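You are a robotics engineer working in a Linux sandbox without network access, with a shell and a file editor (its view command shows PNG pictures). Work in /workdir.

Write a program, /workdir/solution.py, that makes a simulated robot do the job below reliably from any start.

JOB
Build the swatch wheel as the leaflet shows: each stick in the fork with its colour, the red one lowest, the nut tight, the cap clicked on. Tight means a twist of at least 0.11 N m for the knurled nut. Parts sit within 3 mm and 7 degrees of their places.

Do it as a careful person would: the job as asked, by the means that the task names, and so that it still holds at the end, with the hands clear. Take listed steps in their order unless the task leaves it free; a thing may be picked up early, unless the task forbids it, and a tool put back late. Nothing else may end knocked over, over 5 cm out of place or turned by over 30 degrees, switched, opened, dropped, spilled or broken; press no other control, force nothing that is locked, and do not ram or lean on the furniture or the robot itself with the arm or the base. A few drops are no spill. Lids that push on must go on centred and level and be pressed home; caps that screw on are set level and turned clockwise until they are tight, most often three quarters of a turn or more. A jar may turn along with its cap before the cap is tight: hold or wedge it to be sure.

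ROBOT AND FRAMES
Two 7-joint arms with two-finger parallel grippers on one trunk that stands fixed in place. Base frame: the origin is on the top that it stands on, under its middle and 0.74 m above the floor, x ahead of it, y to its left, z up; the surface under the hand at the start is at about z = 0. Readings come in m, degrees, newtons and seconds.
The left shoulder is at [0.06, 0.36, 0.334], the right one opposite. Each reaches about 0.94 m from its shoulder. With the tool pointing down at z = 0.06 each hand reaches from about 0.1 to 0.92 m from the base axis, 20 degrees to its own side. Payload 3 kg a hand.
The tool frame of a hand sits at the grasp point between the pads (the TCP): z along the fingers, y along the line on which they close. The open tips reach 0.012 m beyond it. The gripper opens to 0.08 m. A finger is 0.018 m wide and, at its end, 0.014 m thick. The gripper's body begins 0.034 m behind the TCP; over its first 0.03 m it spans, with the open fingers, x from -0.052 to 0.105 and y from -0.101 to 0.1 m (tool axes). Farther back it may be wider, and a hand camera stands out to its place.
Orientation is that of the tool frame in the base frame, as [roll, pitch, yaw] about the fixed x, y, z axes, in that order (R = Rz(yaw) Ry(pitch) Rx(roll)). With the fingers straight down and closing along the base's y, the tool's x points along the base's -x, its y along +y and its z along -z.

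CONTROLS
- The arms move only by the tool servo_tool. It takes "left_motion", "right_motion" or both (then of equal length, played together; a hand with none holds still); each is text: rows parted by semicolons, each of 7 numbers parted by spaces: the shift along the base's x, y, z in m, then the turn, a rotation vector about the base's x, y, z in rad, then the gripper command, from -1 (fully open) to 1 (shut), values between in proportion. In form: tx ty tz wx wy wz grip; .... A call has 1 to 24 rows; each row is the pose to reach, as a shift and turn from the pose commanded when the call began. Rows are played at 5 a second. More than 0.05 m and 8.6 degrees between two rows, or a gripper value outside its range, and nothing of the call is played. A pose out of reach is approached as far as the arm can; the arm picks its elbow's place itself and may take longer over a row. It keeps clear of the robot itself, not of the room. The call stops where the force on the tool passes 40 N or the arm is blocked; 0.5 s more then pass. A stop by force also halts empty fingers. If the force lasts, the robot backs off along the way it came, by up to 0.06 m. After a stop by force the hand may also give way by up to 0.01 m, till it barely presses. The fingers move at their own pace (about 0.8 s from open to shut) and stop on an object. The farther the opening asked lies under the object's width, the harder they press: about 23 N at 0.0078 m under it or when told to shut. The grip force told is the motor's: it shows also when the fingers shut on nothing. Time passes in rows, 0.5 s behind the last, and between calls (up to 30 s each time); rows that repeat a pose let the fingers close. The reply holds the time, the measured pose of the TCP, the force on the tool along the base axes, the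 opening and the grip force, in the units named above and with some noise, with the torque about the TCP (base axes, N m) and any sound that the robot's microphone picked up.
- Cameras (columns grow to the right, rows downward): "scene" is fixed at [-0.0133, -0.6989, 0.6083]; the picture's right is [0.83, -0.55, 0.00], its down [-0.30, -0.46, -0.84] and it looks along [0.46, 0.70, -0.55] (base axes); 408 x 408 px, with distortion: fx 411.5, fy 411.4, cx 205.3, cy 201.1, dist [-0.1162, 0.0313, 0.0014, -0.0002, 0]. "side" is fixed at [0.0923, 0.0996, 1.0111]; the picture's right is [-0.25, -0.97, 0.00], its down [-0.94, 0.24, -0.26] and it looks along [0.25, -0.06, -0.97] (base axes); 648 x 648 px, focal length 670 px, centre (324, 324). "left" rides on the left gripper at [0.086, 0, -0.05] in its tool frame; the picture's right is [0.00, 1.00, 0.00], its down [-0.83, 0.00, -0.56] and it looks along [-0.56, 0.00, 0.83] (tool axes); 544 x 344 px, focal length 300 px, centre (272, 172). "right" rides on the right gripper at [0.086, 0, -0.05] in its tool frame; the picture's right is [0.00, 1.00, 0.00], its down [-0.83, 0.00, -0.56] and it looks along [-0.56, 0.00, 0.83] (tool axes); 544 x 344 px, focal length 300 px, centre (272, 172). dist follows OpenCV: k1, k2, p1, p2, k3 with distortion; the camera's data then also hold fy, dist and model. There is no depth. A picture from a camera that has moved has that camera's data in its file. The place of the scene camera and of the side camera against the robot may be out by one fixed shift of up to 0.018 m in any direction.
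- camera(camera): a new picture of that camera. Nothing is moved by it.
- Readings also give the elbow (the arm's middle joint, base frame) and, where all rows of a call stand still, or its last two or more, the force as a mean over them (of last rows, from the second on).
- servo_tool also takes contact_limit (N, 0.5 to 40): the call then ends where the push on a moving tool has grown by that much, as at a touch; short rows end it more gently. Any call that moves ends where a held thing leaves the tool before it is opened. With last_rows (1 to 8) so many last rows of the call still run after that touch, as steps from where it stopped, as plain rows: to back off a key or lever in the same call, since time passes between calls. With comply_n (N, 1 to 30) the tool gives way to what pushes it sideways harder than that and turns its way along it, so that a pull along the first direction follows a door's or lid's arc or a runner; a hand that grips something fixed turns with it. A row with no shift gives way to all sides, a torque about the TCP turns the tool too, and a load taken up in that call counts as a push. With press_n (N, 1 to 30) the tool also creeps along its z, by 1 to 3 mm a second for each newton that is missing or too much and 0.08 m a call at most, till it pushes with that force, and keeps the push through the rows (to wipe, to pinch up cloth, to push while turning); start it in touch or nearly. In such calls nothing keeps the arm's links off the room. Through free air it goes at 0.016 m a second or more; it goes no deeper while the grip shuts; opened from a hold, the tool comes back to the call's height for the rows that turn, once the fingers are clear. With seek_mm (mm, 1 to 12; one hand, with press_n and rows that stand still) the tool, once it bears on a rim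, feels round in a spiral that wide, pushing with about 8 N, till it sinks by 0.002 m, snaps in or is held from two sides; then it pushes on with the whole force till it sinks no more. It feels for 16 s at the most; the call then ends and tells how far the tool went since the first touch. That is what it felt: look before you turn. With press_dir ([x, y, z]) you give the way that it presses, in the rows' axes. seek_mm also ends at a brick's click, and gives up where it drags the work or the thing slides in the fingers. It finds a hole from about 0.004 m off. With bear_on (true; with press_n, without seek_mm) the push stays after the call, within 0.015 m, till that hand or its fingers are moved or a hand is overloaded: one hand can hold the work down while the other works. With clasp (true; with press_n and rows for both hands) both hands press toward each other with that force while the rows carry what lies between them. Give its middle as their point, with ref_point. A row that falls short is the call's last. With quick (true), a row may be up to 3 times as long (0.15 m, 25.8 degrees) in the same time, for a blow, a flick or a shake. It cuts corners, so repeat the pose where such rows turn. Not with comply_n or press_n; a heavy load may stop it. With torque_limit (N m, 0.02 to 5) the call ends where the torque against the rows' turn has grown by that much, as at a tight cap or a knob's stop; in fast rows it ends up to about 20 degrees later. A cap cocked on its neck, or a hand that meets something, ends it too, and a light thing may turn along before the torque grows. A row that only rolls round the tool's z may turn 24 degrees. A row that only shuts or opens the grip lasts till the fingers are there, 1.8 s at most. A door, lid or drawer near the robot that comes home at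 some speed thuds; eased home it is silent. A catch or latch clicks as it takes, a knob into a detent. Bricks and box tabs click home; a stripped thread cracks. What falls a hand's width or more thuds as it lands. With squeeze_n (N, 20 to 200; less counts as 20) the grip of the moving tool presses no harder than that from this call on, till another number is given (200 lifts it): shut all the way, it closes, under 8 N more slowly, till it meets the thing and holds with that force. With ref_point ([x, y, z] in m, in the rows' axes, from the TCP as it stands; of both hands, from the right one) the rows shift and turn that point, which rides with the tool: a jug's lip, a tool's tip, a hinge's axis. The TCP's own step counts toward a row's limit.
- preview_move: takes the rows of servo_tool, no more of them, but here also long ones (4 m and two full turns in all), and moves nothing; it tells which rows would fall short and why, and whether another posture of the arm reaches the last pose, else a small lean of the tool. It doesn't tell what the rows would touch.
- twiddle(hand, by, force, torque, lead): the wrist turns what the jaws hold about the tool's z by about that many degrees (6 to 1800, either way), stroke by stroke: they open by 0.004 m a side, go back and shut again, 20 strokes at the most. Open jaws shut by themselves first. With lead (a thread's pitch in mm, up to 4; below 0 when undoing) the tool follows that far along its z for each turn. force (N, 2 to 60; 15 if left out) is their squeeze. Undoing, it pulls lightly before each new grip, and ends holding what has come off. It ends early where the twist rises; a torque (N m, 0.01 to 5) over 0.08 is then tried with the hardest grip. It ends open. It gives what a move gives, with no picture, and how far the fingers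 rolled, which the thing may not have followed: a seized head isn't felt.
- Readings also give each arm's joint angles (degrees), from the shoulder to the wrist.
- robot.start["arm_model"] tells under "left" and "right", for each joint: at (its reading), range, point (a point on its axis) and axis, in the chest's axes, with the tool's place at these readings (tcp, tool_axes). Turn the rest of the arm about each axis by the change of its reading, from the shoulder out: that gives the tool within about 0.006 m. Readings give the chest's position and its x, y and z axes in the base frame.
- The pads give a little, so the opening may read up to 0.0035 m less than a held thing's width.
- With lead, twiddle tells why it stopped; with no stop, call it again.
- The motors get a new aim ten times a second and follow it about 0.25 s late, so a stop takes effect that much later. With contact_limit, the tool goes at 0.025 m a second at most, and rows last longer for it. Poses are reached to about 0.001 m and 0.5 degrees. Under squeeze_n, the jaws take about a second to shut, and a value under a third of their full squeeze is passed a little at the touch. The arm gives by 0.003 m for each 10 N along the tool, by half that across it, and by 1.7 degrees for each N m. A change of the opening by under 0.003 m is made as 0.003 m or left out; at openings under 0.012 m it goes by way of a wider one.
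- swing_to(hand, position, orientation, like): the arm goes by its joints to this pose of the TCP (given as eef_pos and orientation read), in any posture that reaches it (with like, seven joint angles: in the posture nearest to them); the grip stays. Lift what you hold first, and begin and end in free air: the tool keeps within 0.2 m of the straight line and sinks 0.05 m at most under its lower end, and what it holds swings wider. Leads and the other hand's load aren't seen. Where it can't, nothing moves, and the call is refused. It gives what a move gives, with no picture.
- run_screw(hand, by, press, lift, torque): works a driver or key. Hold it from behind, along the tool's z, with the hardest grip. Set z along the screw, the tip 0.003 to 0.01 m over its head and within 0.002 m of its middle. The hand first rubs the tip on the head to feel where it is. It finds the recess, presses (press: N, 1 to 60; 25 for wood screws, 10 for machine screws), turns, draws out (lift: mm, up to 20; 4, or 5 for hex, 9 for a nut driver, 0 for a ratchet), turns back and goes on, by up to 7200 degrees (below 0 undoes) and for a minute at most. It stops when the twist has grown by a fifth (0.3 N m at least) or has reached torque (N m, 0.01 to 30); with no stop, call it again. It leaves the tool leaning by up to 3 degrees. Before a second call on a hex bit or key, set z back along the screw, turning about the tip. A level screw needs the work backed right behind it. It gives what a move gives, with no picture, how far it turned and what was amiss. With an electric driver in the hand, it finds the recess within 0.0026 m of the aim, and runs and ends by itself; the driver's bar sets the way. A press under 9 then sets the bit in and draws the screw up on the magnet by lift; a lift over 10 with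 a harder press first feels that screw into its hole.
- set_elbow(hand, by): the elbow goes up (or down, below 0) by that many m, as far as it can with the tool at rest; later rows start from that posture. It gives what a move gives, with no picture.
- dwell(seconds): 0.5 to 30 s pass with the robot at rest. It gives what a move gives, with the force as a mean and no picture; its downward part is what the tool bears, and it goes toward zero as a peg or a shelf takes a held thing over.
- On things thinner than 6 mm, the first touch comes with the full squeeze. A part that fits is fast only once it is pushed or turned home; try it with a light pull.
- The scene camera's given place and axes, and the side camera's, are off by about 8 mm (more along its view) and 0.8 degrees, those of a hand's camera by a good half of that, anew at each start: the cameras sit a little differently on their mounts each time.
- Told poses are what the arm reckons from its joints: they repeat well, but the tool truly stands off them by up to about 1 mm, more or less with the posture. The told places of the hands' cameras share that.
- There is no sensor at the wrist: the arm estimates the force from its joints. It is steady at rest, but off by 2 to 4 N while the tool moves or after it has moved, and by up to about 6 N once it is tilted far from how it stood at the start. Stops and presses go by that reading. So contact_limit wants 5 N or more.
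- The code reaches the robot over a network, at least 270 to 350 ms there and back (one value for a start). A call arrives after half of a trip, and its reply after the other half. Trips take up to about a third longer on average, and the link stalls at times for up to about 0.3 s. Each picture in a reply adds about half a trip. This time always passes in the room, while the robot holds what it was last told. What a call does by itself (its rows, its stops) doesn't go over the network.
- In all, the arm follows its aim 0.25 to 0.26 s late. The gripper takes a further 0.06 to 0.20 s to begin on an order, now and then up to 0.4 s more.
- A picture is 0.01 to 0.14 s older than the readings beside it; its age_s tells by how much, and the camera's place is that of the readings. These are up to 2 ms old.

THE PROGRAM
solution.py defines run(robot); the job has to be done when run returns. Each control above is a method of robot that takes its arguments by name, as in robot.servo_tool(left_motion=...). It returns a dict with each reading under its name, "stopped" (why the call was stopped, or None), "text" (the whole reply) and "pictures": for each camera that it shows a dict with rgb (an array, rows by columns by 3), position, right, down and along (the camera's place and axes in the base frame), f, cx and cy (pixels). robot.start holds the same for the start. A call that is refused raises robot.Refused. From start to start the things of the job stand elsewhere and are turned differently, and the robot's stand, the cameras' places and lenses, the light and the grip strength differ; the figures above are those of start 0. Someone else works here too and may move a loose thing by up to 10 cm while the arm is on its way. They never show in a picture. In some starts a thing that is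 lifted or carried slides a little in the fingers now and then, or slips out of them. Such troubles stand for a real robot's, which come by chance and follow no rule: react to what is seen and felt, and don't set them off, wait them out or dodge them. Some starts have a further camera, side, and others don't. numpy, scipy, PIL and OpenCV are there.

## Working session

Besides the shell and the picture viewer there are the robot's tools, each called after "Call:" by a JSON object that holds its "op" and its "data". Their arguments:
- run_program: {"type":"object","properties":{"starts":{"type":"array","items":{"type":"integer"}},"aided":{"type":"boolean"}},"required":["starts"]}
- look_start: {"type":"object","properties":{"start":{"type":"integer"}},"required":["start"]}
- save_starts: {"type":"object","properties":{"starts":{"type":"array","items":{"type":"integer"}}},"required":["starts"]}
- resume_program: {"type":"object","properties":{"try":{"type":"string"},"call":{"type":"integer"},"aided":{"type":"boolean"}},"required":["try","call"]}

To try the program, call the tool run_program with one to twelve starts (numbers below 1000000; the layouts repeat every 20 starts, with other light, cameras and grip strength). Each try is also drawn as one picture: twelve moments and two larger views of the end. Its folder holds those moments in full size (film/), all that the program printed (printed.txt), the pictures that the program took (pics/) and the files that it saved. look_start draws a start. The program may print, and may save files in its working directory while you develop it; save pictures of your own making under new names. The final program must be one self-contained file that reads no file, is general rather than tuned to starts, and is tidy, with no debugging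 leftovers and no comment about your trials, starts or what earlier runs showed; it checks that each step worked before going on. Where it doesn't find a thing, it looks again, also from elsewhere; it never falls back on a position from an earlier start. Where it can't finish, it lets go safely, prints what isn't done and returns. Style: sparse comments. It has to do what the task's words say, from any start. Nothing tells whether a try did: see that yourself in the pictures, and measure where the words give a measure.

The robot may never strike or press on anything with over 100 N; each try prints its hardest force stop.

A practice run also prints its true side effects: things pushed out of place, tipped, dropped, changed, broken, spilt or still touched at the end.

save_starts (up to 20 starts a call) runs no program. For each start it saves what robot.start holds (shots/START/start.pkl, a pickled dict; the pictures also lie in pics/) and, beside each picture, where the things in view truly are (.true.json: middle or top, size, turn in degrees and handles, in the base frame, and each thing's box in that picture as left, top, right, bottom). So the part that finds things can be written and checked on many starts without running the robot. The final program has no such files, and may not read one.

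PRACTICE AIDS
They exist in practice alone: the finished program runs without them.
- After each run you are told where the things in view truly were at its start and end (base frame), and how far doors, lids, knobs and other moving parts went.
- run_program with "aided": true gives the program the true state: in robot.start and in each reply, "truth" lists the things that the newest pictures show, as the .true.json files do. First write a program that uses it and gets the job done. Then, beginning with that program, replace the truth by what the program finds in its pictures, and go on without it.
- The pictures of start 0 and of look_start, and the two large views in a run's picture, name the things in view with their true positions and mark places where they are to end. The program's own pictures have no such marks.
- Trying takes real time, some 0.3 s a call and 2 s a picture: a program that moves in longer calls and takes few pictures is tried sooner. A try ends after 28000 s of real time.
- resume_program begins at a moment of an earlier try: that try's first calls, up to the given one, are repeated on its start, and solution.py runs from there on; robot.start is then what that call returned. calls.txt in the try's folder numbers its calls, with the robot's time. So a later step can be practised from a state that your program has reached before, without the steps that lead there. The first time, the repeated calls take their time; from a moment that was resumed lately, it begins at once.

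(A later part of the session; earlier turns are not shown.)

```bash
cd /workdir; cat src/5_look.py
```

```text
VANTAGES = [(0.33, 0.33, 30), (0.30, 0.05, 30), (0.22, 0.22, 40), (0.42, 0.36, 22), (0.25, 0.42, 36), (0.42, 0.1, 22)]
CALIBRATION_VIEWS = [(0, 29, 0.36, 0), (0, 29, 0.2, 0.04), (-20, 0, 0.18, 0), (-90, 10, 0.19, 0), (-170, 0, 0.18, 0),
                     (-190, 20, 0.22, -0.04), (-190, 20, 0.38, 0.08)]
STRAY_STANCES = grid(np.linspace(-0.015, 0.05, 5), (0, -60, 60))


class Lookout:
    """Finds things with the hands' cameras and notes their places in the room."""

    def __init__(self, room):
        self.room, self.arms = room, room.arms
        self.doubted = set()  # what has to be looked at again before its pose is used

    def view_from(self, arm, eye, yaw, lean):
        """A list with the view from there, or an empty one if the arm cannot get there."""
        T = turn('z', yaw) @ pointing_down(lean)
        try:
            self.room.go(arm, shift(*(eye - apply(T, arm.mount[:3, 3]))) @ T)
        except Trouble:
            dbg('view left out')
            return []
        arm.move(opening=None if arm.holds else 0.08)
        return [arm.look()]

    def overviews(self, vantages=VANTAGES):
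        for (x, y, lean), arm in itertools.product(vantages, self.arms):
            yield from self.view_from(arm, np.array([x, y * arm.outward, 0.5]), 0, lean)

    def views_of(self, point, height, count, best_lean=28):
        """Views of a point from several sides, from about this height."""
        options, sides = [], []
        for arm, yaw, lean in itertools.product(self.arms, range(0, 360, 45), (28, 10, 45)):
            T = turn('z', yaw) @ pointing_down(lean)
            axis = (T @ arm.mount)[:3, 2]
            eye = point + axis * (height - point[2]) / axis[2]
            found = self.room.reach(arm, [shift(*(eye - apply(T, arm.mount[:3, 3]))) @ T], 0.08)
            if found and found[1] < 3 and not self.hidden(point, eye):
                cost = found[1] + abs(lean - best_lean) / 30 + 0.3 * (arm is not self.room.last)
                options.append((cost, arm, eye, yaw, lean))
        for cost, arm, eye, yaw, lean in sorted(options, key=lambda o: o[0]):
            if len(sides) < count and (cost < 2 or not sides) and all(abs(wrap(yaw - side)) > 60 for side in sides):
                for view in self.view_from(arm, eye, yaw, lean):
                    sides.append(yaw)
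                    yield view

    def hidden(self, point, eye):
        return self.room.leaflet is not None and self.room.leaflet_gap(np.linspace(point, eye, 60)).min() < 0.008

    def survey(self):
        room = self.room
        for arm in self.arms:
            if arm.aim[2, 3] < 0.39:
                arm.move(shift(-0.03, 0, 0.39 - arm.aim[2, 3]) @ arm.aim)
        views, more = [], self.overviews()
        for view in more:
            if not any(v.arm is view.arm for v in views):
                cast = np.median(view.rgb.reshape(-1, 3), 0) / TABLE_TINT
                view.arm.gains = (cast.mean() / cast).astype(np.float32)
            views.append(view)
            bases = [b for b in map(find_base, views[::-1]) if b is not None] if len(views) >= 4 else []
            if bases:
                break
        else:
            raise Trouble('the base is nowhere to be seen')
        room.base = placed((*bases[0][:2, 3], 0), yaw_of(bases[0]))
        room.leaflet = find_leaflet(views, room.base)
        near = [view for arm in self.arms[::-1] for view in self.calibrate(arm, views)]
        room.leaflet = find_leaflet(views, room.base)
        dbg('leaflet', room.leaflet[:3, 3], yaw_of(room.leaflet))
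        self.take_stock(views, near, more)

    def take_stock(self, views, near, more):
        """Finds the sticks and the parts in the overviews, with more of them while any is missing."""
        def add(new):
            sightings.extend((length(v.eye - T[:3, 3]), T, colour) for v in new for T, colour, _ in find_sticks(v))
            return self.name_sticks(sightings)

        sightings = []
        far = add(views)
        self.name_parts(views + near)
        while len(self.room.loose) < len(PARTS):
            view = next(more, None)
            if view is None:
                break
            views.append(view)
            far = add([view])
            self.name_parts(views + near)
        for _ in range(3):
            if len(far):
                far = add(self.views_of(far[length(far - far[0]) < 0.21].mean(0), 0.28, 1))
        dbg('found', len(far), *['%s %s' % (c, (T[:3, 3] * 1e3).round()) for c, T in self.room.loose.items()])

    def calibrate(self, arm, far_views):
        """Works out where the camera truly sits on the hand, from views of the base. Gives the new ones."""
        told = arm.mount

        def misses(x):
            rows = [x[:3] / 0.01, x[3:6] / 0.015, x[8:9] / 0.0002]
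            for tool, base in seen:
                error = inv(placed(x[6:9], x[9])) @ tool @ nudged(told, x) @ base
                far = length(base[:3, 3]) ** 2
                rows += [error[:3, 3] / (0.0003 + far * np.array([0.003, 0.003, 0.008])),
                         rotvec(error) / (0.015, 0.015, 0.003)]
            return np.concatenate(rows)

        def close_views():
            for yaw, lean, height, aside in CALIBRATION_VIEWS:
                behind = height * np.tan(np.radians(29 - lean))
                eye = apply(placed(self.room.base[:3, 3], yaw * arm.outward), (-behind, aside * arm.outward, height))
                for view in self.view_from(arm, eye, yaw * arm.outward, lean):
                    taken.append(view)
                    yield view

        for _ in range(3):
            seen, taken, arm.mount = [], [], told
            for view in itertools.chain([v for v in far_views if v.arm is arm], close_views()):
                base = find_base(view)
                if base is None and seen:
                    base, share = find_base_near(view, self.room.base, loose=True)
                    base = base if share > 0.7 else None
                if base is not None:
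                    seen.append((view.tool, inv(view.camera) @ base))
                    fit = least_squares(misses, np.r_[np.zeros(6), self.room.base[:3, 3], yaw_of(self.room.base)],
                                        loss='soft_l1', x_scale=[0.001] * 9 + [0.1])
                    arm.mount, self.room.base = nudged(told, fit.x), placed((*fit.x[6:8], 0), fit.x[9])
            if len(seen) >= 5:
                dbg('calibration', arm.side, fit.x[:9] * 1e3, '\n', fit.fun[7:].reshape(-1, 6))
                if abs(fit.fun[7:]).max() < 8:
                    arm.finger_margin = 6
                    return taken
            far_views = []
            self.seek_base()
        raise Trouble('the %s camera could not be calibrated' % arm.side)

    def seek_base(self):
        room = self.room
        for view in self.overviews(VANTAGES[1:] + VANTAGES[:1]):
            base = find_base(view)
            if base is None and room.stack:
                base, share = find_base_near(view, room.base, room.seats, reach=0.105)
                base = base if share > 0.7 else None
            if base is not None:
                room.base = placed((*base[:2, 3], 0), yaw_of(base))
                self.doubted.discard('base')
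                return
        raise Trouble('the base is nowhere to be seen')

    def name_sticks(self, sightings):
        """Gives each stick in the racks the colour that fits it best. Tells which were seen from afar only."""
        room, groups = self.room, []
        for distance, stick, colour in sorted(sightings, key=lambda s: s[0]):
            middle = apply(stick, STICK_MIDDLE)
            same = [group for group in groups if length(apply(group[1], STICK_MIDDLE) - middle) < 0.014]
            if same:
                np.minimum(same[0][2], colour_gaps(colour), out=same[0][2])
            elif not self.behind_leaflet(stick[:3, 3]):
                groups.append((distance, stick, np.minimum(colour_gaps(colour), 0.6)))
        groups = [group for group in groups
                  if any(0.02 < apart(group[1], T) < 0.07 and group[1][:3, 0] @ T[:3, 0] > 0.99 for _, T, _ in groups)]
        room.racks = [stick for _, stick, _ in groups]
        room.loose = {name: T for name, T in room.loose.items() if name in PROFILES}
        gaps = np.reshape([group[2] for group in groups], (-1, len(ORDER)))
        room.loose.update({ORDER[j]: room.racks[i] for i, j in zip(*linear_sum_assignment(gaps)) if gaps[i, j] < 0.45})
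        return np.array([apply(stick, STICK_MIDDLE) for distance, stick, _ in groups if distance > 0.36])

    def behind_leaflet(self, point):
        if self.room.leaflet is None:
            return False
        x, y, _ = apply(inv(self.room.leaflet), point)
        return x > -0.005 and abs(y) < LEAFLET_W / 2 + 0.005

    def on_bare_top(self, view, point):
        room, line = self.room, np.linspace(point, view.eye, 120)
        low = line - (0, 0, 0.006)
        gap = np.min([room.wheel_gap(line), room.sticks_gap(low, room.loose_sticks()) - 0.002, room.racks_gap(low)])
        return (gap > 0.003 and not self.hidden(point, view.eye) and length(point[:2]) > 0.05 and
                -0.05 < point[0] < 0.72 and all(length(point[:2] - a.shoulder[:2]) > 0.095 for a in self.arms))

    def name_parts(self, views, kinds=tuple(PROFILES)):
        found = [f for view in views for f in find_parts(view, partial(self.on_bare_top, view))]
        others = [middle_of(kind, T) for kind, T in self.room.loose.items() if kind in PROFILES and kind not in kinds]
        for kind in kinds:
            same = [(share, T) for share, T, k in found
                    if k == kind and share > 0.45 and all(length(middle_of(kind, T) - P) > 0.014 for P in others)]
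            votes = [sum(s ** 2 for s, U in same if length(middle_of(kind, T) - middle_of(kind, U)) < 0.01) + share
                     for share, T in same]
            if same:
                self.note(kind, same[int(np.argmax(votes))][1])

    def note(self, name, T):
        self.room.loose[name] = T
        self.doubted.discard(name)
        if name == 'cap' or (name in PROFILES and not is_upright(T)):
            self.doubted.add(name)

    def spot_stick(self, colour, view):
        """Looks for a stick among those of a picture that are not accounted for, and then at it from near by."""
        def is_new(point):
            known = any(behind_stick(point, view.eye, T, 0.005) for T in room.placed_sticks() + room.loose_sticks())
            return not known and not self.hidden(point[0], view.eye)

        room, k = self.room, ORDER.index(colour)
        found = [f for f in find_sticks(view, STRAY_STANCES, is_new, 0.6) if colour_gaps(f[1])[k] < 0.45]
        for guess, _, _ in sorted(found, key=lambda f: colour_gaps(f[1])[k] - f[2])[:2]:
            views = [view] + list(self.views_of(middle_of(colour, guess), 0.22, 2, 10))
            T, share = locate_stick(views, guess)
            gaps = [colour_gaps(tint) for tint in (tip_colour(v, T) for v in views) if tint is not None]
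            dbg('spot', colour, T[:3, 3] * 1e3, T[:3, 0], T[:3, 2], share, np.array([(g[k], g[room.stack:].min()) for g in gaps]).ravel())
            if len(views) > 1 and share > 0.55 and any(g[k] < min(0.35, g[room.stack:].min() + 0.03) for g in gaps):
                room.loose[colour] = T
                return

    def spot_part(self, kind, views):
        """Looks for a part that has come to lie on the wheel or on a rack, and then at it from near by."""
        def is_new(view, point):
            below = view.at_level(point, 0.0)
            tips = [T @ shift(0.093) for T in room.placed_sticks() + room.loose_sticks()]
            return not self.hidden(below, view.eye) and not any(behind_stick(below[None], view.eye, T) for T in tips)

        room = self.room
        fits = [settle_part([view] + [v for v in views if v is not view], kind, guess)
                for view in views for guess in find_stray_parts(view, kind, is_new)]
        dbg('strays', *[(round(s, 2), (T[:3, 3] * 1e3).round()) for T, s in sorted(fits, key=lambda f: -f[1])[:5]])
        guess, share = max(fits, key=lambda f: f[1], default=(None, 0))
        near = list(self.views_of(middle_of(kind, guess), 0.17, 3, 10)) if share > 0.5 else []
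        if len(near) > 1:
            T, share = settle_part(near, kind, guess)
            dbg('spot', kind, middle_of(kind, T) * 1e3, T[:3, 2], share)
            if share > 0.5:
                self.note(kind, T)

    def search(self, name, point=None):
        """Looks for a thing round a point, then all over."""
        self.room.loose.pop(name, None)
        for views in ([] if point is None else self.views_of(point, 0.3, 3), self.overviews()):
            seen = []
            for view in views:
                seen.append(view)
                if name in COLOURS:
                    self.spot_stick(name, view)
                else:
                    self.name_parts([view], [name])
                if name in self.room.loose:
                    break
            if name in PROFILES and name not in self.room.loose:
                self.spot_part(name, seen)
            if name in self.room.loose:
                dbg('search found', name, self.room.loose[name][:3, 3] * 1e3)
                return
        raise Trouble('the %s is nowhere to be seen' % title(name))

    def examine(self, kind):
        """Settles how a part rests, from close views of several sides."""
        views = list(self.views_of(middle_of(kind, self.room.loose[kind]), 0.14, 3))
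        self.name_parts(views, [kind])
        point, level = middle_of(kind, self.room.loose[kind]), footing(kind, self.room.loose[kind])[2, 3]
        stances = stances_of(kind, point, level * (level > 0.003))
        guesses = [T for view in views for _, T in locate_part(view, kind, stances)]
        fits = [[locate_part(view, kind, [T])[0] for view in views] for T in guesses]
        best = max(fits, key=lambda each: sum(q + upright_bonus(kind, T) for q, T in each), default=[(0, None)])
        quality, T = max(best, key=lambda f: f[0])
        dbg('examine', kind, T is None or (T[:3, 3] * 1e3, T[:3, 2]), np.array([np.mean([q for q, _ in f]) for f in fits]))
        if quality < 0.35:
            raise Trouble('the %s is not where it was' % kind)
        self.room.loose[kind] = T
        self.doubted.discard(kind)

    def sight_base(self, view, sticks=()):
        """The base as this picture shows it, behind the placed sticks and these."""
        room = self.room
        sticks = room.seats + [inv(room.base) @ T for T in sticks]
        spread, yaw = (0.003, 0.003, 0.001, 0.03, 0.03, 0.12), yaw_of(room.base)
        base, share = fit_outline([view], partial(base_outline, sticks=sticks), room.base, spread, (5, 3, 2, 1.5))
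        if share < 0.75:
            moved, moved_share = find_base_near(view, room.base, sticks)
            dbg('base moved?', share, moved_share)
            if moved_share > share + 0.12:
                base, share, yaw = moved, moved_share, yaw_of(moved)
        dbg('base', base[:3, 3] * 1e3, np.degrees(rotvec(inv(room.base) @ base)), share)
        if share < 0.5:
            self.doubted.add('base')
            raise Trouble('the base is not where it was')
        room.base = placed((*base[:2, 3], 0), yaw)
        return base

    def sight(self, view, name, reach):
        """Checks that a loose thing is within reach of where it was, and refines its pose."""
        guess = self.room.loose[name]
        if name in COLOURS:
            T, share = fit_outline([view], stick_outline, guess, (0.003, 0.003, 0.0005, 0.2, 0.2, 2), (8, 5, 3, 2, 1.5))
            dbg('stick', name, (inv(guess) @ T)[:3, 3] * 1e3, share, tip_colour(view, T))
        else:
            share, T = locate_part(view, name, [guess], reach)[0]
            dbg('part', name, T[:3, 3] * 1e3, (T - guess)[:3, 3] * 1e3, share)
        if share < (0.45 if name in COLOURS else 0.35):
            raise Trouble('the %s is not where it was' % title(name))
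        self.room.loose[name] = T

    def check_colour(self, view, colour):
        room, tint = self.room, tip_colour(view, self.room.loose[colour])
        if tint is not None and is_flat(room.loose[colour]):
            gaps = dict(zip(ORDER[room.stack:], colour_gaps(tint)[room.stack:]))
            seen = min(gaps, key=gaps.get)
            if gaps[colour] > gaps[seen] + 0.1:
                room.loose[seen] = room.loose.pop(colour)
                raise Trouble('the stick that was taken for %s is %s' % (colour, seen))

    def height_on_pin(self, kind, view):
        height, share = part_on_pin(view, kind, self.sight_base(view))
        dbg('on pin', kind, height * 1e3, share)
        return height if share > 0.45 and height > HOME_LEVEL[kind] - 0.003 else None

    def ring_is_down(self, view, doubt):
        """Whether the held stick's ring has come down with the hand, rather than being held up by the pin."""
        stick, pivot = view.tool @ view.arm.held, inv(view.arm.held)[0, 3]
        changes = grid(np.r_[-2:4, 10:30], np.arange(-3, 4) * 0.001)
        poses = [stick @ shift(pivot) @ turn('y', angle) @ shift(slide - pivot) for angle, slide in changes]
        outline = ring_outline(view.eye_in(stick))
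        scores = outline_scores(view, outline[length(outline[:, :2]) > 0.004], poses)
        dbg('tipped', changes[scores.argmax()] * (1, 1e3), scores[changes[:, 0] < 4].max(), scores[changes[:, 0] > 4].max())
        return scores[changes[:, 0] < 4].max() > scores.max() - doubt

    def sight_held(self, view):
        """Updates the pose of what the hand holds, as it may have slid or tipped. Gives the share met."""
        arm = view.arm
        name, guess = arm.holds, view.tool @ arm.held
        if name in COLOURS:
            outline_from, pads = ring_outline, apply(arm.held, (inv(arm.held)[0, 3], 0, 0))
            firm, free = (0.0003, 0.001, 0.0002, 0.5, 0.3, 1), (0.003, 0.001, 0.002, 1, 3, 1)
            slides = grid(np.arange(-20, 21) * 0.001, (-0.002, 0, 0.002), np.arange(-24, 25, 1.5))
        else:
            outline_from, pads = partial(part_outline, name), middle_of(name, arm.held)
            firm, free = (0.0003, 0.0005, 0.0002, 0.1, 0.2, 0.01), (0.002, 0.0005, 0.002, 0.3, 5, 0.01)
            slides = grid(np.arange(-14, 15) * 0.0006, np.arange(-3, 8) * 0.001, np.arange(-24, 25, 6))
        outline = outline_from(view.eye_in(guess))
        outline = outline[view.colours(apply(guess, outline[:, :3]))[1]]
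        poses = [view.tool @ shift(*(pads + (x, 0, z))) @ turn('y', a) @ shift(*-pads) @ arm.held for x, z, a in slides]
        scores = outline_scores(view, outline, poses) - 0.05 * length(slides / (0.02, 0.008, 24))
        kept, kept_share = fit_outline([view], outline_from, guess, firm)
        moved, moved_share = fit_outline([view], outline_from, poses[scores.argmax()], free)
        before, after = (view.project(apply(T, outline[:, :3])) for T in (guess, moved))
        pixels = abs(after - before)[:, 1].mean()
        slid = moved_share > max(0.55, kept_share + (-0.05 if pixels > 2.5 else 0.18))
        dbg('held', name, *[v for U, s in ((kept, kept_share), (moved, moved_share)) for v in ((inv(guess) @ U)[:3, 3] * 1e3, np.degrees(rotvec(inv(guess) @ U)), s)], pixels, 'SLID' * int(slid))
        T, share = (moved, moved_share) if slid else (kept, kept_share)
        if share > 0.35:
            arm.held = inv(view.tool) @ T
        return share
```

```bash
cd /workdir; cat src/6_plan.py
```

```text
Grasp = namedtuple('Grasp', 'cost pose lean width opening shallow')  # pose: of the tool, in the thing's footing
Plan = namedtuple('Plan', 'cost arm grasp pick goal place')  # pick, place: postures above both ends


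def footing(name, T):
    """The frame in which grasps are given: a stick's own without its roll, or a level one under a part."""
    if name in COLOURS:
        return unrolled(T)
    x, y, z = middle_of(name, T)
    if is_upright(T):
        return shift(x, y, T[2, 3])
    return placed((x, y, z - RADIUS[name]), np.degrees(np.arctan2(T[1, 2], T[0, 2])))


def stick_grasp(at, lean, reverse=False, shallow=False):
    """A shallow grasp is for a stick that lies on something: the fingertips rest on that too."""
    pose = shift(at) @ turn('z', 180 * reverse) @ pointing_down(lean) @ shift(z=-0.008)
    if shallow:
        pose = shift(z=-lowest(pose, fingertips(0))) @ pose
    cost = 0.08 * abs(lean) * (1 + 3 * shallow) + 0.5 * (at != 0.04) + 0.5 * reverse + 1.5 * shallow
    return Grasp(cost, pose, lean, STICK_W if 0 < at < 0.085 else 2 * RING_R, 0.019, shallow)


def part_grasp(width, yaw, lean=0):
    pose = turn('z', yaw) @ pointing_down(lean)
    pose = shift(z=0.002 - lowest(pose, fingertips(0))) @ pose
    return Grasp(0.04 * abs(lean), pose, lean, width, width + 0.014, False)


def side_grasp(kind, yaw, lean):
    """For a part that lies on its side. Taken askew, it turns as the fingers close."""
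    c, s = abs(turn('z', yaw)[:2, 0])
    grasp = part_grasp(2 * RADIUS[kind] * c + HEIGHT[kind] * s, yaw, lean)
    return grasp._replace(cost=grasp.cost + 4 * c * s)


def drawn_back(grasp, back):
    """A leaning grasp with only the ends of the fingers on the part."""
    ahead = grasp.pose[:3, 2] * (1, 1, 0)
    return grasp._replace(cost=grasp.cost + 270 * back, pose=shift(*(-back * ahead / length(ahead))) @ grasp.pose)


def sweeping(grasp, side):
    """The grasp with the hand wide open and off to one side, so that one finger sweeps the part in."""
    way = grasp.pose[:3, 1] * side * (0.037 - grasp.width / 2)
    return grasp._replace(cost=grasp.cost + 2, pose=shift(*way) @ grasp.pose, opening=0.08)


def part_grasps(kind, upright, step, leans):
    """Grasps from all round a part: plain ones, and those for tight places."""
    grasp_at = partial(part_grasp, 2 * RADIUS[kind]) if upright else partial(side_grasp, kind)
    plain = [grasp_at(yaw, lean) for yaw in range(0, 360, step) for lean in leans]
    slim = [g._replace(cost=g.cost + 1, pose=shift(z=0.003) @ g.pose, opening=g.width + 0.008)
            for g in plain if g.lean == 0]
    backs = (0.003, 0.006) if upright else (0.003, 0.006, 0.009)
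    short = [drawn_back(g, back) for g in plain if not -20 < g.lean < 45 for back in backs]
    return plain + slim + short + [sweeping(g, side) for g in plain + short if g.lean == 50 for side in (-1, 1)]


def resting_on(spot, yaw, lean):
    """The shut fingers, with their lowest edge on a spot."""
    pose = turn('z', yaw) @ pointing_down(lean)
    pose = shift(*(spot - apply(pose, (-0.009 * np.sign(lean), 0, FINGER_TIP)))) @ pose
    return Grasp(0.04 * abs(lean), pose, lean, 0.0, 0.0, False)


def threading_poses(base, k, held):
    """The tool's poses with stick k high over the pin, and as low as the fingers can go."""
    drop = max(0.0, -lowest(inv(held), fingertips(STICK_W))) + 0.0005
    return [base @ placed((0, 0, z), fork_yaw(k)) @ inv(held) for z in (0.115, seat(k)[2, 3] + drop)]


class Planner:
    """Chooses arms, grasps and free places."""

    def __init__(self, room):
        self.room, self.failures = room, Counter()

    def best(self, name, grasps, sequel):
        """The easiest plan; sequel(arm, grasp, held) gives the (cost, pose, posture) of its other end."""
        room, best = self.room, None
        thing = room.loose[name]
        rises = (0.1, 0.065, 0.05, 0.035, 0.02, 0) if 0.005 < apart(thing, room.base) < PLATE_R else (0.1, 0)
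        options = [(grasp.cost + 0.1 * (arm is not room.last) + 1.5 * self.failures[name, arm.side, grasp.lean],
                    arm, grasp) for grasp in grasps for arm in room.arms]
        for cost, arm, grasp in sorted(options, key=lambda o: o[0]):
            if best and best.cost < cost + 0.15:
                break
            T = footing(name, thing) @ grasp.pose
            pick = room.reach(arm, [above(T, rise) for rise in rises], grasp.opening, name)
            if pick and (not best or cost + pick[1] < best.cost):
                place = sequel(arm, grasp, inv(T) @ thing)
                if place and (not best or cost + max(pick[1], place[0]) < best.cost):
                    best = Plan(cost + max(pick[1], place[0]), arm, grasp, pick[0], *place[1:])
        return best

    def fitting(self, name):
        """A plan to take a thing to the pin when its turn comes, or None."""
        room, stack = self.room, self.room.stack
        room.stack = ORDER.index(name) if name in COLOURS else 0 if name == 'collar' else len(ORDER)
        try:
            return self.threading(name) if name in COLOURS else self.centring(name)
        finally:
            room.stack = stack

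    def threading(self, name):
        def sequel(arm, grasp, held):
            poses = threading_poses(room.base, room.stack, held)
            found = room.reach(arm, poses, 0.016, name)
            return found and (found[1], poses[0], found[0])

        room = self.room
        way_up = apply(room.loose[name], points_of(name)) + (0, 0, 0.01)
        if not is_flat(room.loose[name]) or room.sticks_gap(way_up, room.placed_sticks()).min() < 0.003:
            return None
        grasps = [stick_grasp(at, lean, False, shallow) for at in (0.04, 0.03, 0.048)
                  for lean, shallow in ((0, False), (10, False), (20, False), (30, False), (36, False), (0, True))]
        return self.best(name, grasps, sequel)

    def centring(self, name):
        def sequel(arm, grasp, held):
            if (arm, grasp.lean) not in hubs:
                hubs[arm, grasp.lean] = self.over_hub(name, arm, grasp.lean)
            return hubs[arm, grasp.lean]

        hubs, leans = {}, (0, 15) if name in ('collar', 'washer') else [0]
        grasps = [part_grasp(2 * RADIUS[name], yaw, lean) for yaw in range(0, 360, 20) for lean in leans]
        return self.best(name, grasps, sequel) if self.room.loose[name][2, 2] > 0.996 else None

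    def over_hub(self, name, arm, lean):
        options = []
        for yaw in (0, -30, -60, -90, -120, -150, 30, 60):
            T = shift(*self.room.base[:2, 3], 0.11) @ part_grasp(0, yaw * arm.outward, lean).pose
            rolls = np.linspace(0, STROKE, 4) if name == 'nut' else [0]
            found = self.room.reach(arm, [T] + [shift(z=-0.058) @ T @ turn('z', roll) for roll in rolls], 0.04, name)
            if found:
                options.append((found[1] + 0.002 * abs(yaw), T, found[0]))
        return min(options, key=lambda o: o[0], default=None)

    def standing(self, name, sequel=None):
        """A plan to tip a lying part up until it falls on its underside."""
        def upright(arm, grasp, held):
            return self.setting_down(name, arm, held, grasp._replace(lean=-24 if grasp.lean > 0 else 48))

        grasps = [part_grasp(2 * RADIUS[name], yaw, lean) for yaw, lean in ((0, 44), (180, -22))]
        return self.best(name, [g._replace(pose=shift(0.002) @ g.pose, cost=0) for g in grasps], sequel or upright)

    def moving(self, name):
        """A plan to put a thing where it is easier to take."""
        def sequel(arm, grasp, held):
            return self.setting_down(name, arm, held, grasp)

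        leans = (0, 15, 30, 40, 50, -15, -24)
        if name in COLOURS:
            return self.best(name, [stick_grasp(*g) for g in itertools.product(
                (0.04, 0.03, 0.05, 0.06, 0.0, 0.075, 0.1), leans, (False, True), (False, True))], sequel)
        upright = is_upright(self.room.loose[name])
        return (self.best(name, part_grasps(name, upright, 10, leans), sequel) or
                self.best(name, part_grasps(name, upright, 5, leans + (35, 45, -20, -30)), sequel))

    def dragging(self, name):
        """A plan to pull a thing that lies on the top out of a tight place, under the fingertips."""
        def gaps(way):
            return np.array([self.free_gap(name, body + way * part).min() for part in np.linspace(0, 1, 7)])

        def sequel(arm, grasp, held):
            start = thing @ inv(held)
            for rank, way in enumerate(ways):
                poses = [above(start)] + [shift(*(way * part)) @ start for part in np.linspace(0, 1, 4)]
                found = self.room.reach(arm, poses, 0.0, name)
                if found:
                    return found[1] + 0.3 * rank, poses[-1], found[0]
            return None

        thing = self.room.loose[name]
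        if apart(thing, self.room.base) < FORK_R or lowest(thing, points_of(name)) > 0.004:
            return None
        body = apply(thing, points_of(name)) * (1, 1, 0)
        ways = [way for far in (0.04, 0.085) for way in circle(far, 0, count=24)[:, :3]]
        ways = [way for way in ways if np.diff(gaps(way)).min() > -0.003]
        ways = sorted(ways, key=lambda way: 0.1 * length(way) - gaps(way)[-1])[:8]
        if name in COLOURS:
            spots = grid((0.055, 0.03, 0.075, 0.005), [0], [STICK_T / 2])
        else:
            spots = grid([0], [0], [HEIGHT[name] if is_upright(thing) else 2 * RADIUS[name]])
        grasps = itertools.product(spots, range(0, 360, 15), (0, 25, 50, 60))
        return self.best(name, [resting_on(*g) for g in grasps], sequel)

    def free_gap(self, name, P):
        """The room round points on the top, within the working area."""
        room = self.room
        return np.min([room.things_gap(P, name), room.leaflet_gap(P) - 0.03, 0.35 - abs(P[:, 0] - 0.35),
                       length(P[:, :2] - room.base[:2, 3]) - TIP_END, 0.55 - abs(P[:, 1]),
                       room.robot_gap(room.last, np.c_[P, np.zeros(len(P))]) - 0.04], 0)

    def setting_down(self, name, arm, held, grasp, anywhere=False):
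        """Where this arm can lay down what it holds, so that it is easy to take again: (cost, pose, posture)."""
        room = self.room
        points = grid(np.arange(0.15, 0.6, 0.03), np.arange(-0.42, 0.43, 0.03), [0])
        gaps = self.free_gap(name, points)
        near = length(points[:, :2] - arm.shoulder[:2])
        start = room.loose[name] if name in room.loose else arm.pose
        merit = (3 * np.minimum(gaps, 0.07) - 0.3 * length(points[:, :2] - start[:2, 3]) -
                 abs(near - np.clip(near, 0.33, 0.55)) - (gaps < 0.03))
        body = apply(held, points_of(name))
        for i, yaw in itertools.product(np.argsort(-merit)[:40], (0, 45, -45, 90, -90, 135, -135, 180)):
            T = turn('z', yaw) @ pointing_down(grasp.lean)
            middle = apply(T, body).mean(0)
            T = shift(*(points[i, :2] - middle[:2]), 0.0006 - lowest(T, np.vstack([body, fingertips(0)]))) @ T
            if self.free_gap(name, apply(T, body) * (1, 1, 0)).min() > 0.018:
                found = room.reach(arm, [above(T), T], grasp.width + 0.014, name)
                if found and (anywhere or (found[1] < 2 and self.is_handy(name, at_rest(name, T @ held)))):
                    return found[1], T, found[0]
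        return None

    def is_handy(self, name, T):
        loose, self.room.loose = self.room.loose, {**self.room.loose, name: T}
        failures, self.failures = self.failures, Counter()
        try:
            if name in PROFILES and not is_upright(T):
                plan = self.standing(name, lambda arm, grasp, held: (0, None, None))
            else:
                plan = self.fitting(name)
            return plan is not None and plan.cost < plan.grasp.cost + 1.5
        finally:
            self.room.loose, self.failures = loose, failures
```

```bash
cd /workdir; cat src/7_job.py
```

```text
Step = namedtuple('Step', 'title thing action tries needed')


class Job:
    def __init__(self, robot):
        self.robot = robot
        self.room = Room([Arm(robot, 'left'), Arm(robot, 'right')])
        self.lookout, self.planner = Lookout(self.room), Planner(self.room)
        self.setbacks, self.last_grasp, self.at_pin, self.last_seen = 0, None, None, None

    # Taking and letting go

    def take(self, name, plan):
        """Tells whether the thing lay face down."""
        def at_thing():
            return footing(name, room.loose[name]) @ grasp.pose

        room, arm, grasp = self.room, plan.arm, plan.grasp
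        dbg('PLAN', name, arm.side, round(plan.cost, 2), 'lean', grasp.lean, grasp.pose[:3, 3] * 1e3, grasp.shallow, plan.pick, plan.place)
        self.last_grasp = name, arm.side, grasp.lean
        room.go(arm, above(at_thing()), plan.pick)
        arm.move(opening=grasp.opening, rest=2)
        view = arm.look()
        self.lookout.sight(view, name, 0.015)
        if name in COLOURS:
            self.lookout.check_colour(view, name)
        face_down = name in COLOURS and shows_its_back(view, room.loose[name])
        arm.go_on(above(at_thing(), 0.025))
        view = arm.look()
        self.lookout.sight(view, name, 0.006)
        face_down |= name == 'nut' and shows_its_boss(view, room.loose[name])
        arm.go_on(at_thing() @ shift(z=-0.002 * grasp.shallow), step=0.003, contact_limit=8)
        if grasp.shallow:
            arm.move(at_thing() @ shift(z=0.002), step=0.0005, contact_limit=6)
        arm.move(opening=0.0)
        on_edge = name in COLOURS and not is_flat(room.loose[name])
        if not (EMPTY if on_edge else 0.48 * grasp.width) < arm.width < grasp.width + 0.003:
            raise Trouble('the fingers missed the %s' % title(name))
        thing = room.loose.pop(name)
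        arm.holds, arm.held, arm.grasp = name, inv(arm.pose) @ thing, grasp
        arm.held[1, 3] -= apply(arm.held, (grasp.pose[0, 3], 0, 0) if name in COLOURS else (0, 0, HEIGHT[name] / 2))[1]
        straight_up = PIN_TOP + 0.008 - thing[2, 3] if apart(thing, room.base) < 0.005 else 0.02
        arm.move(shift(z=straight_up) @ arm.aim, step=0.01, rest=0)
        arm.move(above(arm.aim, 0.1 - straight_up))
        self.check_held(arm)
        return face_down

    def check_held(self, arm):
        if arm.width < EMPTY:
            raise Trouble('the %s slipped out of the fingers' % title(arm.holds))

    def check_grip(self, arm):
        """Looks at how a thing sits in the fingers, before it goes on the pin."""
        self.check_held(arm)
        if self.lookout.sight_held(arm.look()) < 0.35 and self.setbacks < 2:
            raise Trouble('the %s is not in the fingers as it was' % title(arm.holds))

    def carry(self, arm, T, joints=None):
        self.room.go(arm, T, joints)
        arm.move()
        self.check_held(arm)

    def release(self, arm, gap):
        arm.move(opening=arm.width + gap)
        arm.holds = None

    def set_down(self, arm, T, joints):
        name = arm.holds
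        self.carry(arm, above(T), joints)
        arm.go_on(above(T, 0.015))
        arm.move(T, step=0.002, contact_limit=8)
        self.check_held(arm)
        self.lookout.note(name, at_rest(name, arm.pose @ arm.held))
        self.release(arm, 0.014)
        arm.move(above(arm.aim))

    def drag(self, name, plan):
        def on_thing():
            return footing(name, room.loose[name]) @ plan.grasp.pose

        room, arm = self.room, plan.arm
        dbg('DRAG', name, arm.side, round(plan.cost, 2), plan.grasp.lean, plan.grasp.pose[:3, 3] * 1e3, (plan.goal - on_thing())[:3, 3] * 1e3)
        way = (plan.goal - on_thing())[:3, 3]
        self.last_grasp = name, arm.side, plan.grasp.lean
        room.go(arm, above(on_thing()), plan.pick)
        arm.move(opening=0.0, rest=4)
        self.lookout.sight(arm.look(), name, 0.015)
        arm.go_on(above(on_thing(), 0.025))
        arm.go_on(shift(z=0.004) @ on_thing(), step=0.003, contact_limit=8)
        arm.move(shift(z=-0.003) @ on_thing(), step=0.001, contact_limit=6)
        arm.move(shift(*way) @ arm.aim, step=0.004, press_n=6, press_dir=[0, 0, -1])
        arm.move(above(arm.aim))
        self.lookout.search(name, middle_of(name, room.loose[name]) + way)

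    def turn_over(self, giver):
        """Passes a stick or the nut to the other hand, which takes it from the far side and lays it down."""
        def facing(arm, away, lean):
            return shift(0.42, away * arm.outward, 0.46) @ turn('z', 90 * arm.outward) @ pointing_down(lean)

        taker, back = self.room.other(giver), shift(z=-0.12)
        self.carry(giver, facing(giver, 0, 60))
        giver.go_on(facing(giver, 0, 90 + giver.grasp.lean / 2))
        self.check_held(giver)
        self.lookout.sight_held(giver.look())
        if giver.holds in COLOURS:
            grasp, turned = stick_grasp(0.075, 0), giver.held @ turn('x', 180)
        else:
            grasp = part_grasp(2 * RADIUS['nut'], 90 * taker.outward)
            turned = shift(*apply(giver.held, (0, 0, HEIGHT['nut'])))
        T = giver.pose @ turned @ grasp.pose
        self.room.go(taker, facing(taker, 0.14, 60), alone=False)
        taker.go_on(T @ back, opening=grasp.width + 0.018)
        if not taker.move(T, step=0.01, contact_limit=10):
            taker.move(opening=0.0)
        if 0.48 * grasp.width < taker.width < grasp.width + 0.01:
            taker.holds, taker.held, taker.grasp = giver.holds, inv(grasp.pose), grasp
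        self.release(giver if taker.holds else taker, 0.014)
        for arm in (giver, taker):
            arm.move(arm.aim @ back)
        self.empty_hands()

    def make_ready(self, name):
        """Moves a thing, stands it up or drags it, until there is a plan to fit it. Gives that plan."""
        room = self.room
        if name not in room.loose:
            self.lookout.search(name)
        for _ in range(6):
            if name in self.lookout.doubted:
                self.lookout.examine(name)
            plan = self.planner.fitting(name)
            if plan and plan.cost < 5:
                return plan
            lies = name in PROFILES and not is_upright(room.loose[name])
            move = lies and self.planner.standing(name) or self.planner.moving(name)
            if plan and (not move or plan.cost < move.cost + 3):
                return plan
            if move:
                self.take(name, move)
                self.set_down(move.arm, move.goal, move.place)
                continue
            pull = self.planner.dragging(name)
            if not pull:
                break
            self.drag(name, pull)
        raise Trouble('the %s cannot be reached' % title(name))

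    # Onto the pin

    def fit(self, name, turns=0):
        plan = self.make_ready(name)
        arm = plan.arm
        if self.take(name, plan) and turns < 2:
            self.turn_over(arm)
            return self.fit(name, turns + 1)
        self.at_pin = name
        if name in COLOURS:
            self.thread_stick(ORDER.index(name), plan)
        else:
            self.thread_part(name, plan)
        self.release(arm, 0.006 if name in COLOURS else 0.008)
        arm.move(shift(z=0.125 - arm.aim[2, 3]) @ arm.aim)
        if not self.is_in_place(name, arm.look()):
            raise Trouble('the %s is not in its place' % title(name))

    def is_in_place(self, name, view):
        """Checks a thing that was let go at the pin, and notes how it sits there."""
        room = self.room
        if name in COLOURS:
            k = ORDER.index(name)
            room.stack += stick_in_fork(view, k, self.lookout.sight_base(view, [room.base @ seat(k)]))
            return room.stack > k
        height = self.lookout.height_on_pin(name, view)
        if height is not None and height > DOWN_LEVEL[name]:
            room.loose[name] = room.base @ shift(z=height)
        elif height is not None:
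            room.loose.pop(name, None)
            return True
        return False

    def is_seen_in_place(self, name):
        views = self.lookout.views_of(self.room.base[:3, 3] + (0, 0, 0.04), 0.2, 2, 10)
        return any(self.is_in_place(name, view) for view in views)

    def thread_stick(self, k, plan):
        def over_pin(z, ahead):
            return base @ placed((0, 0, z), fork_yaw(k)) @ shift(ahead) @ inv(arm.held)

        room, arm = self.room, plan.arm
        self.carry(arm, threading_poses(room.base, k, arm.held)[0], plan.place)
        eye = apply(inv(arm.held), arm.mount[:3, 3])
        pin_in_sight = max(0.0, 0.045 + 0.07 * eye[0] / eye[2])
        for attempt, offset in enumerate((0, 0, 0.0009, -0.0009, 0.0016, -0.0016)):
            view = arm.look()
            self.lookout.sight_held(view)
            base = self.lookout.sight_base(view, [arm.pose @ arm.held])
            hand = hand_body(threading_poses(base, k, arm.held)[1], 0.016)
            if room.clearance(arm, hand, room.other(arm).home_body, arm.holds) < -0.004:
                raise Trouble('the %s has tipped in the fingers' % title(arm.holds))
            arm.go_on(over_pin(PIN_TOP + 0.007, pin_in_sight), rest=2)
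            self.check_grip(arm)
            arm.go_on(over_pin(PIN_TOP + 0.003, offset))
            dbg('hover', (inv(base) @ arm.pose @ arm.held)[:3, 3] * 1e3)
            stopped = arm.move(over_pin(PIN_TOP - 0.013, offset), step=0.0015, contact_limit=6)
            self.check_held(arm)
            if not stopped and self.lookout.ring_is_down(arm.look(), 0.08 + 0.05 * attempt):
                arm.move(threading_poses(base, k, arm.held)[1], step=0.003, contact_limit=8)
                return
            arm.go_on(shift(z=0.115 - (arm.aim @ arm.held)[2, 3]) @ arm.aim)
        raise Trouble('the %s does not go on the pin' % title(arm.holds))

    def thread_part(self, kind, plan):
        def at(z):
            return hub @ shift(z=z) @ inv(arm.held)

        def is_on():
            self.check_held(arm)
            return (inv(hub) @ arm.pose @ arm.held)[2, 3] < PIN_TOP - 0.004

        arm = plan.arm
        arm.held = shift(*arm.held[:3, 3]) @ inv(pointing_down(plan.grasp.lean))
        self.carry(arm, plan.goal, plan.place)
        for each in self.room.arms:
            each.heard_click = False
        for attempt in range(4):
            view = arm.look()
            base = self.lookout.sight_base(view)
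            self.lookout.sight_held(view)
            hub = base @ turn('z', yaw_of(plan.goal) + 180 - yaw_of(base))
            arm.go_on(at(PIN_TOP + 0.005), rest=2)
            self.check_grip(arm)
            arm.go_on(at(PIN_TOP + 0.002))
            arm.move(at(PIN_TOP - 0.005), step=0.001, contact_limit=6)
            if attempt and not is_on():
                arm.move(press_n=5, press_dir=[0, 0, -1], seek_mm=1 + attempt, rest=4)
            dbg('entry', (inv(hub) @ arm.pose @ arm.held)[:3, 3] * 1e3)
            if is_on():
                break
            arm.go_on(at(0.11))
        else:
            raise Trouble('the %s does not go on the pin' % kind)
        for _ in range(3):
            before = arm.aim[2, 3]
            if not arm.move(at(LET_GO_LEVEL[kind]), step=0.002, contact_limit=8) or before - arm.aim[2, 3] < 0.001:
                break
        dbg('down', (inv(hub) @ arm.pose @ arm.held)[:3, 3] * 1e3)

    # Fastening

    def hand_to_hub(self, kind):
        """Brings an open hand over a part on the pin. Gives the arm, the tool's axes and the part's height."""
        for arm in (self.room.last, self.room.other(self.room.last)):
            found = self.planner.over_hub(kind, arm, 0)
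            if found:
                self.room.go(arm, *found[1:])
                arm.move(opening=2 * RADIUS[kind] + 0.008, rest=2)
                return arm, turn('z', yaw_of(arm.aim) + 180) @ pointing_down(), self.height_of(kind, arm)
        raise Trouble('the hub is out of reach')

    def height_of(self, kind, arm):
        height = self.lookout.height_on_pin(kind, arm.look())
        if height is None or height > DOWN_LEVEL[kind]:
            raise Trouble('the %s is not down on the pin' % kind)
        return height

    def tighten_nut(self):
        """Stroke by stroke, centring the hand anew each time, as the base is loose."""
        def at_nut():
            return shift(*self.room.base[:2, 3], height + FINGER_TIP + 0.002) @ axes

        arm, axes, height = self.hand_to_hub('nut')
        stops = strokes_at_home = 0
        for _ in range(45):
            arm.go_on(at_nut(), step=0.01)
            degrees = (height - HOME_LEVEL['nut']) / PITCH * 360 - 60
            stops = stops + 1 if arm.twiddle(np.clip(degrees, 50, STROKE)) else 0
            arm.go_on(at_nut(), rest=2)
            height = self.height_of('nut', arm)
            short = height - HOME_LEVEL['nut']
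            strokes_at_home += short < 0.0004
            if (stops >= 2 and short < 0.0007 * (stops - 1)) or strokes_at_home > 10:
                arm.move(shift(z=0.05) @ arm.aim)
                return
            if stops == 5:
                break
        raise Trouble('the nut does not screw down tight')

    def press_cap(self):
        """With the shut fingers, ever harder, until it clicks."""
        def clicked():
            return any(each.heard_click for each in self.room.arms)

        arm, axes, height = self.hand_to_hub('cap')
        top = shift(*self.room.base[:2, 3], height + HEIGHT['cap'] + FINGER_TIP) @ axes
        for force, step in ((24, 0.001), (37, 0.001), (40, 0.005)):
            if not clicked():
                arm.go_on(shift(z=0.004) @ top, opening=0.0, rest=4)
                arm.move(shift(z=-0.0005) @ top, contact_limit=6)
                arm.move(shift(z=-0.019) @ top, step=step, contact_limit=force)
                dbg('press', force, clicked())
        arm.go_on(shift(z=0.02) @ top, opening=0.03, rest=2)
        if self.height_of('cap', arm) > HOME_LEVEL['cap'] + 0.0007 and not clicked():
            raise Trouble('the cap has not clicked on')

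    # The whole job

    def empty_hands(self):
        for arm in self.room.arms:
            if arm.opening == 0:
                arm.move(rest=3)
            if arm.holds and arm.width > EMPTY:
                arm.rise()
                choose = partial(self.planner.setting_down, arm.holds, arm, arm.held, arm.grasp)
                place = choose() or choose(anywhere=True)
                if not place:
                    raise Trouble('there is no free place for the %s' % title(arm.holds))
                self.set_down(arm, *place[1:])
            elif arm.opening == 0:
                self.release(arm, 0.01)

    def recover(self, name):
        """Empties the hands and finds the thing again. Tells whether it has come to its place after all."""
        room = self.room
        if room.last.holds or self.setbacks == 1:
            self.last_seen = room.last.pose[:3, 3] * (1, 1, 0)
        self.planner.failures[self.last_grasp] += 1
        if 'base' in self.lookout.doubted:
            self.lookout.seek_base()
        self.empty_hands()
        if name is None:
            return False
        if name == self.at_pin and (name not in room.loose or apart(room.loose[name], room.base) < 0.005):
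            room.loose.pop(name, None)
            if self.is_seen_in_place(name):
                return True
            if name in room.loose:
                return False
        self.lookout.search(name, middle_of(name, room.loose[name]) if name in room.loose else self.last_seen)
        if name == 'nut' and room.stack and not self.is_seen_in_place('washer'):  # a falling nut can throw it off
            self.lookout.search('washer', room.base[:3, 3])
            self.fit('washer')
        return False

    def finish(self):
        self.empty_hands()
        for arm in self.room.arms:
            self.room.park(arm)

    def attempt(self, step):
        self.last_grasp = None
        for self.setbacks in range(step.tries):
            try:
                if not (self.setbacks and self.recover(step.thing)):
                    step.action()
                return True
            except (Trouble, self.robot.Refused) as trouble:
                print('Setback:', trouble)
        return False

    def steps(self):
        """Things that are hard to take are laid ready first, while there is room round the wheel."""
        yield Step('find the things', None, self.lookout.survey, 3, True)
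        for name in PARTS:
            yield Step('lay the %s ready' % title(name), name, partial(self.make_ready, name), 3, False)
        for name in PARTS:
            yield Step('fit the %s' % title(name), name, partial(self.fit, name), 7, True)
            if name == 'nut':
                yield Step('tighten the nut', None, self.tighten_nut, 3, True)
        yield Step('click the cap on', None, self.press_cap, 3, True)

    def build(self):
        steps = list(self.steps())
        while steps and (self.attempt(steps[0]) or not steps[0].needed):
            steps.pop(0)
        left = [step.title for step in steps if step.needed]
        if not self.attempt(Step('clear the hands', None, self.finish, 3, True)):
            left.append('clear the hands')
        print('Not done: %s.' % ', '.join(left) if left else 'The swatch wheel is built.')


def run(robot):
    Job(robot).build()
```

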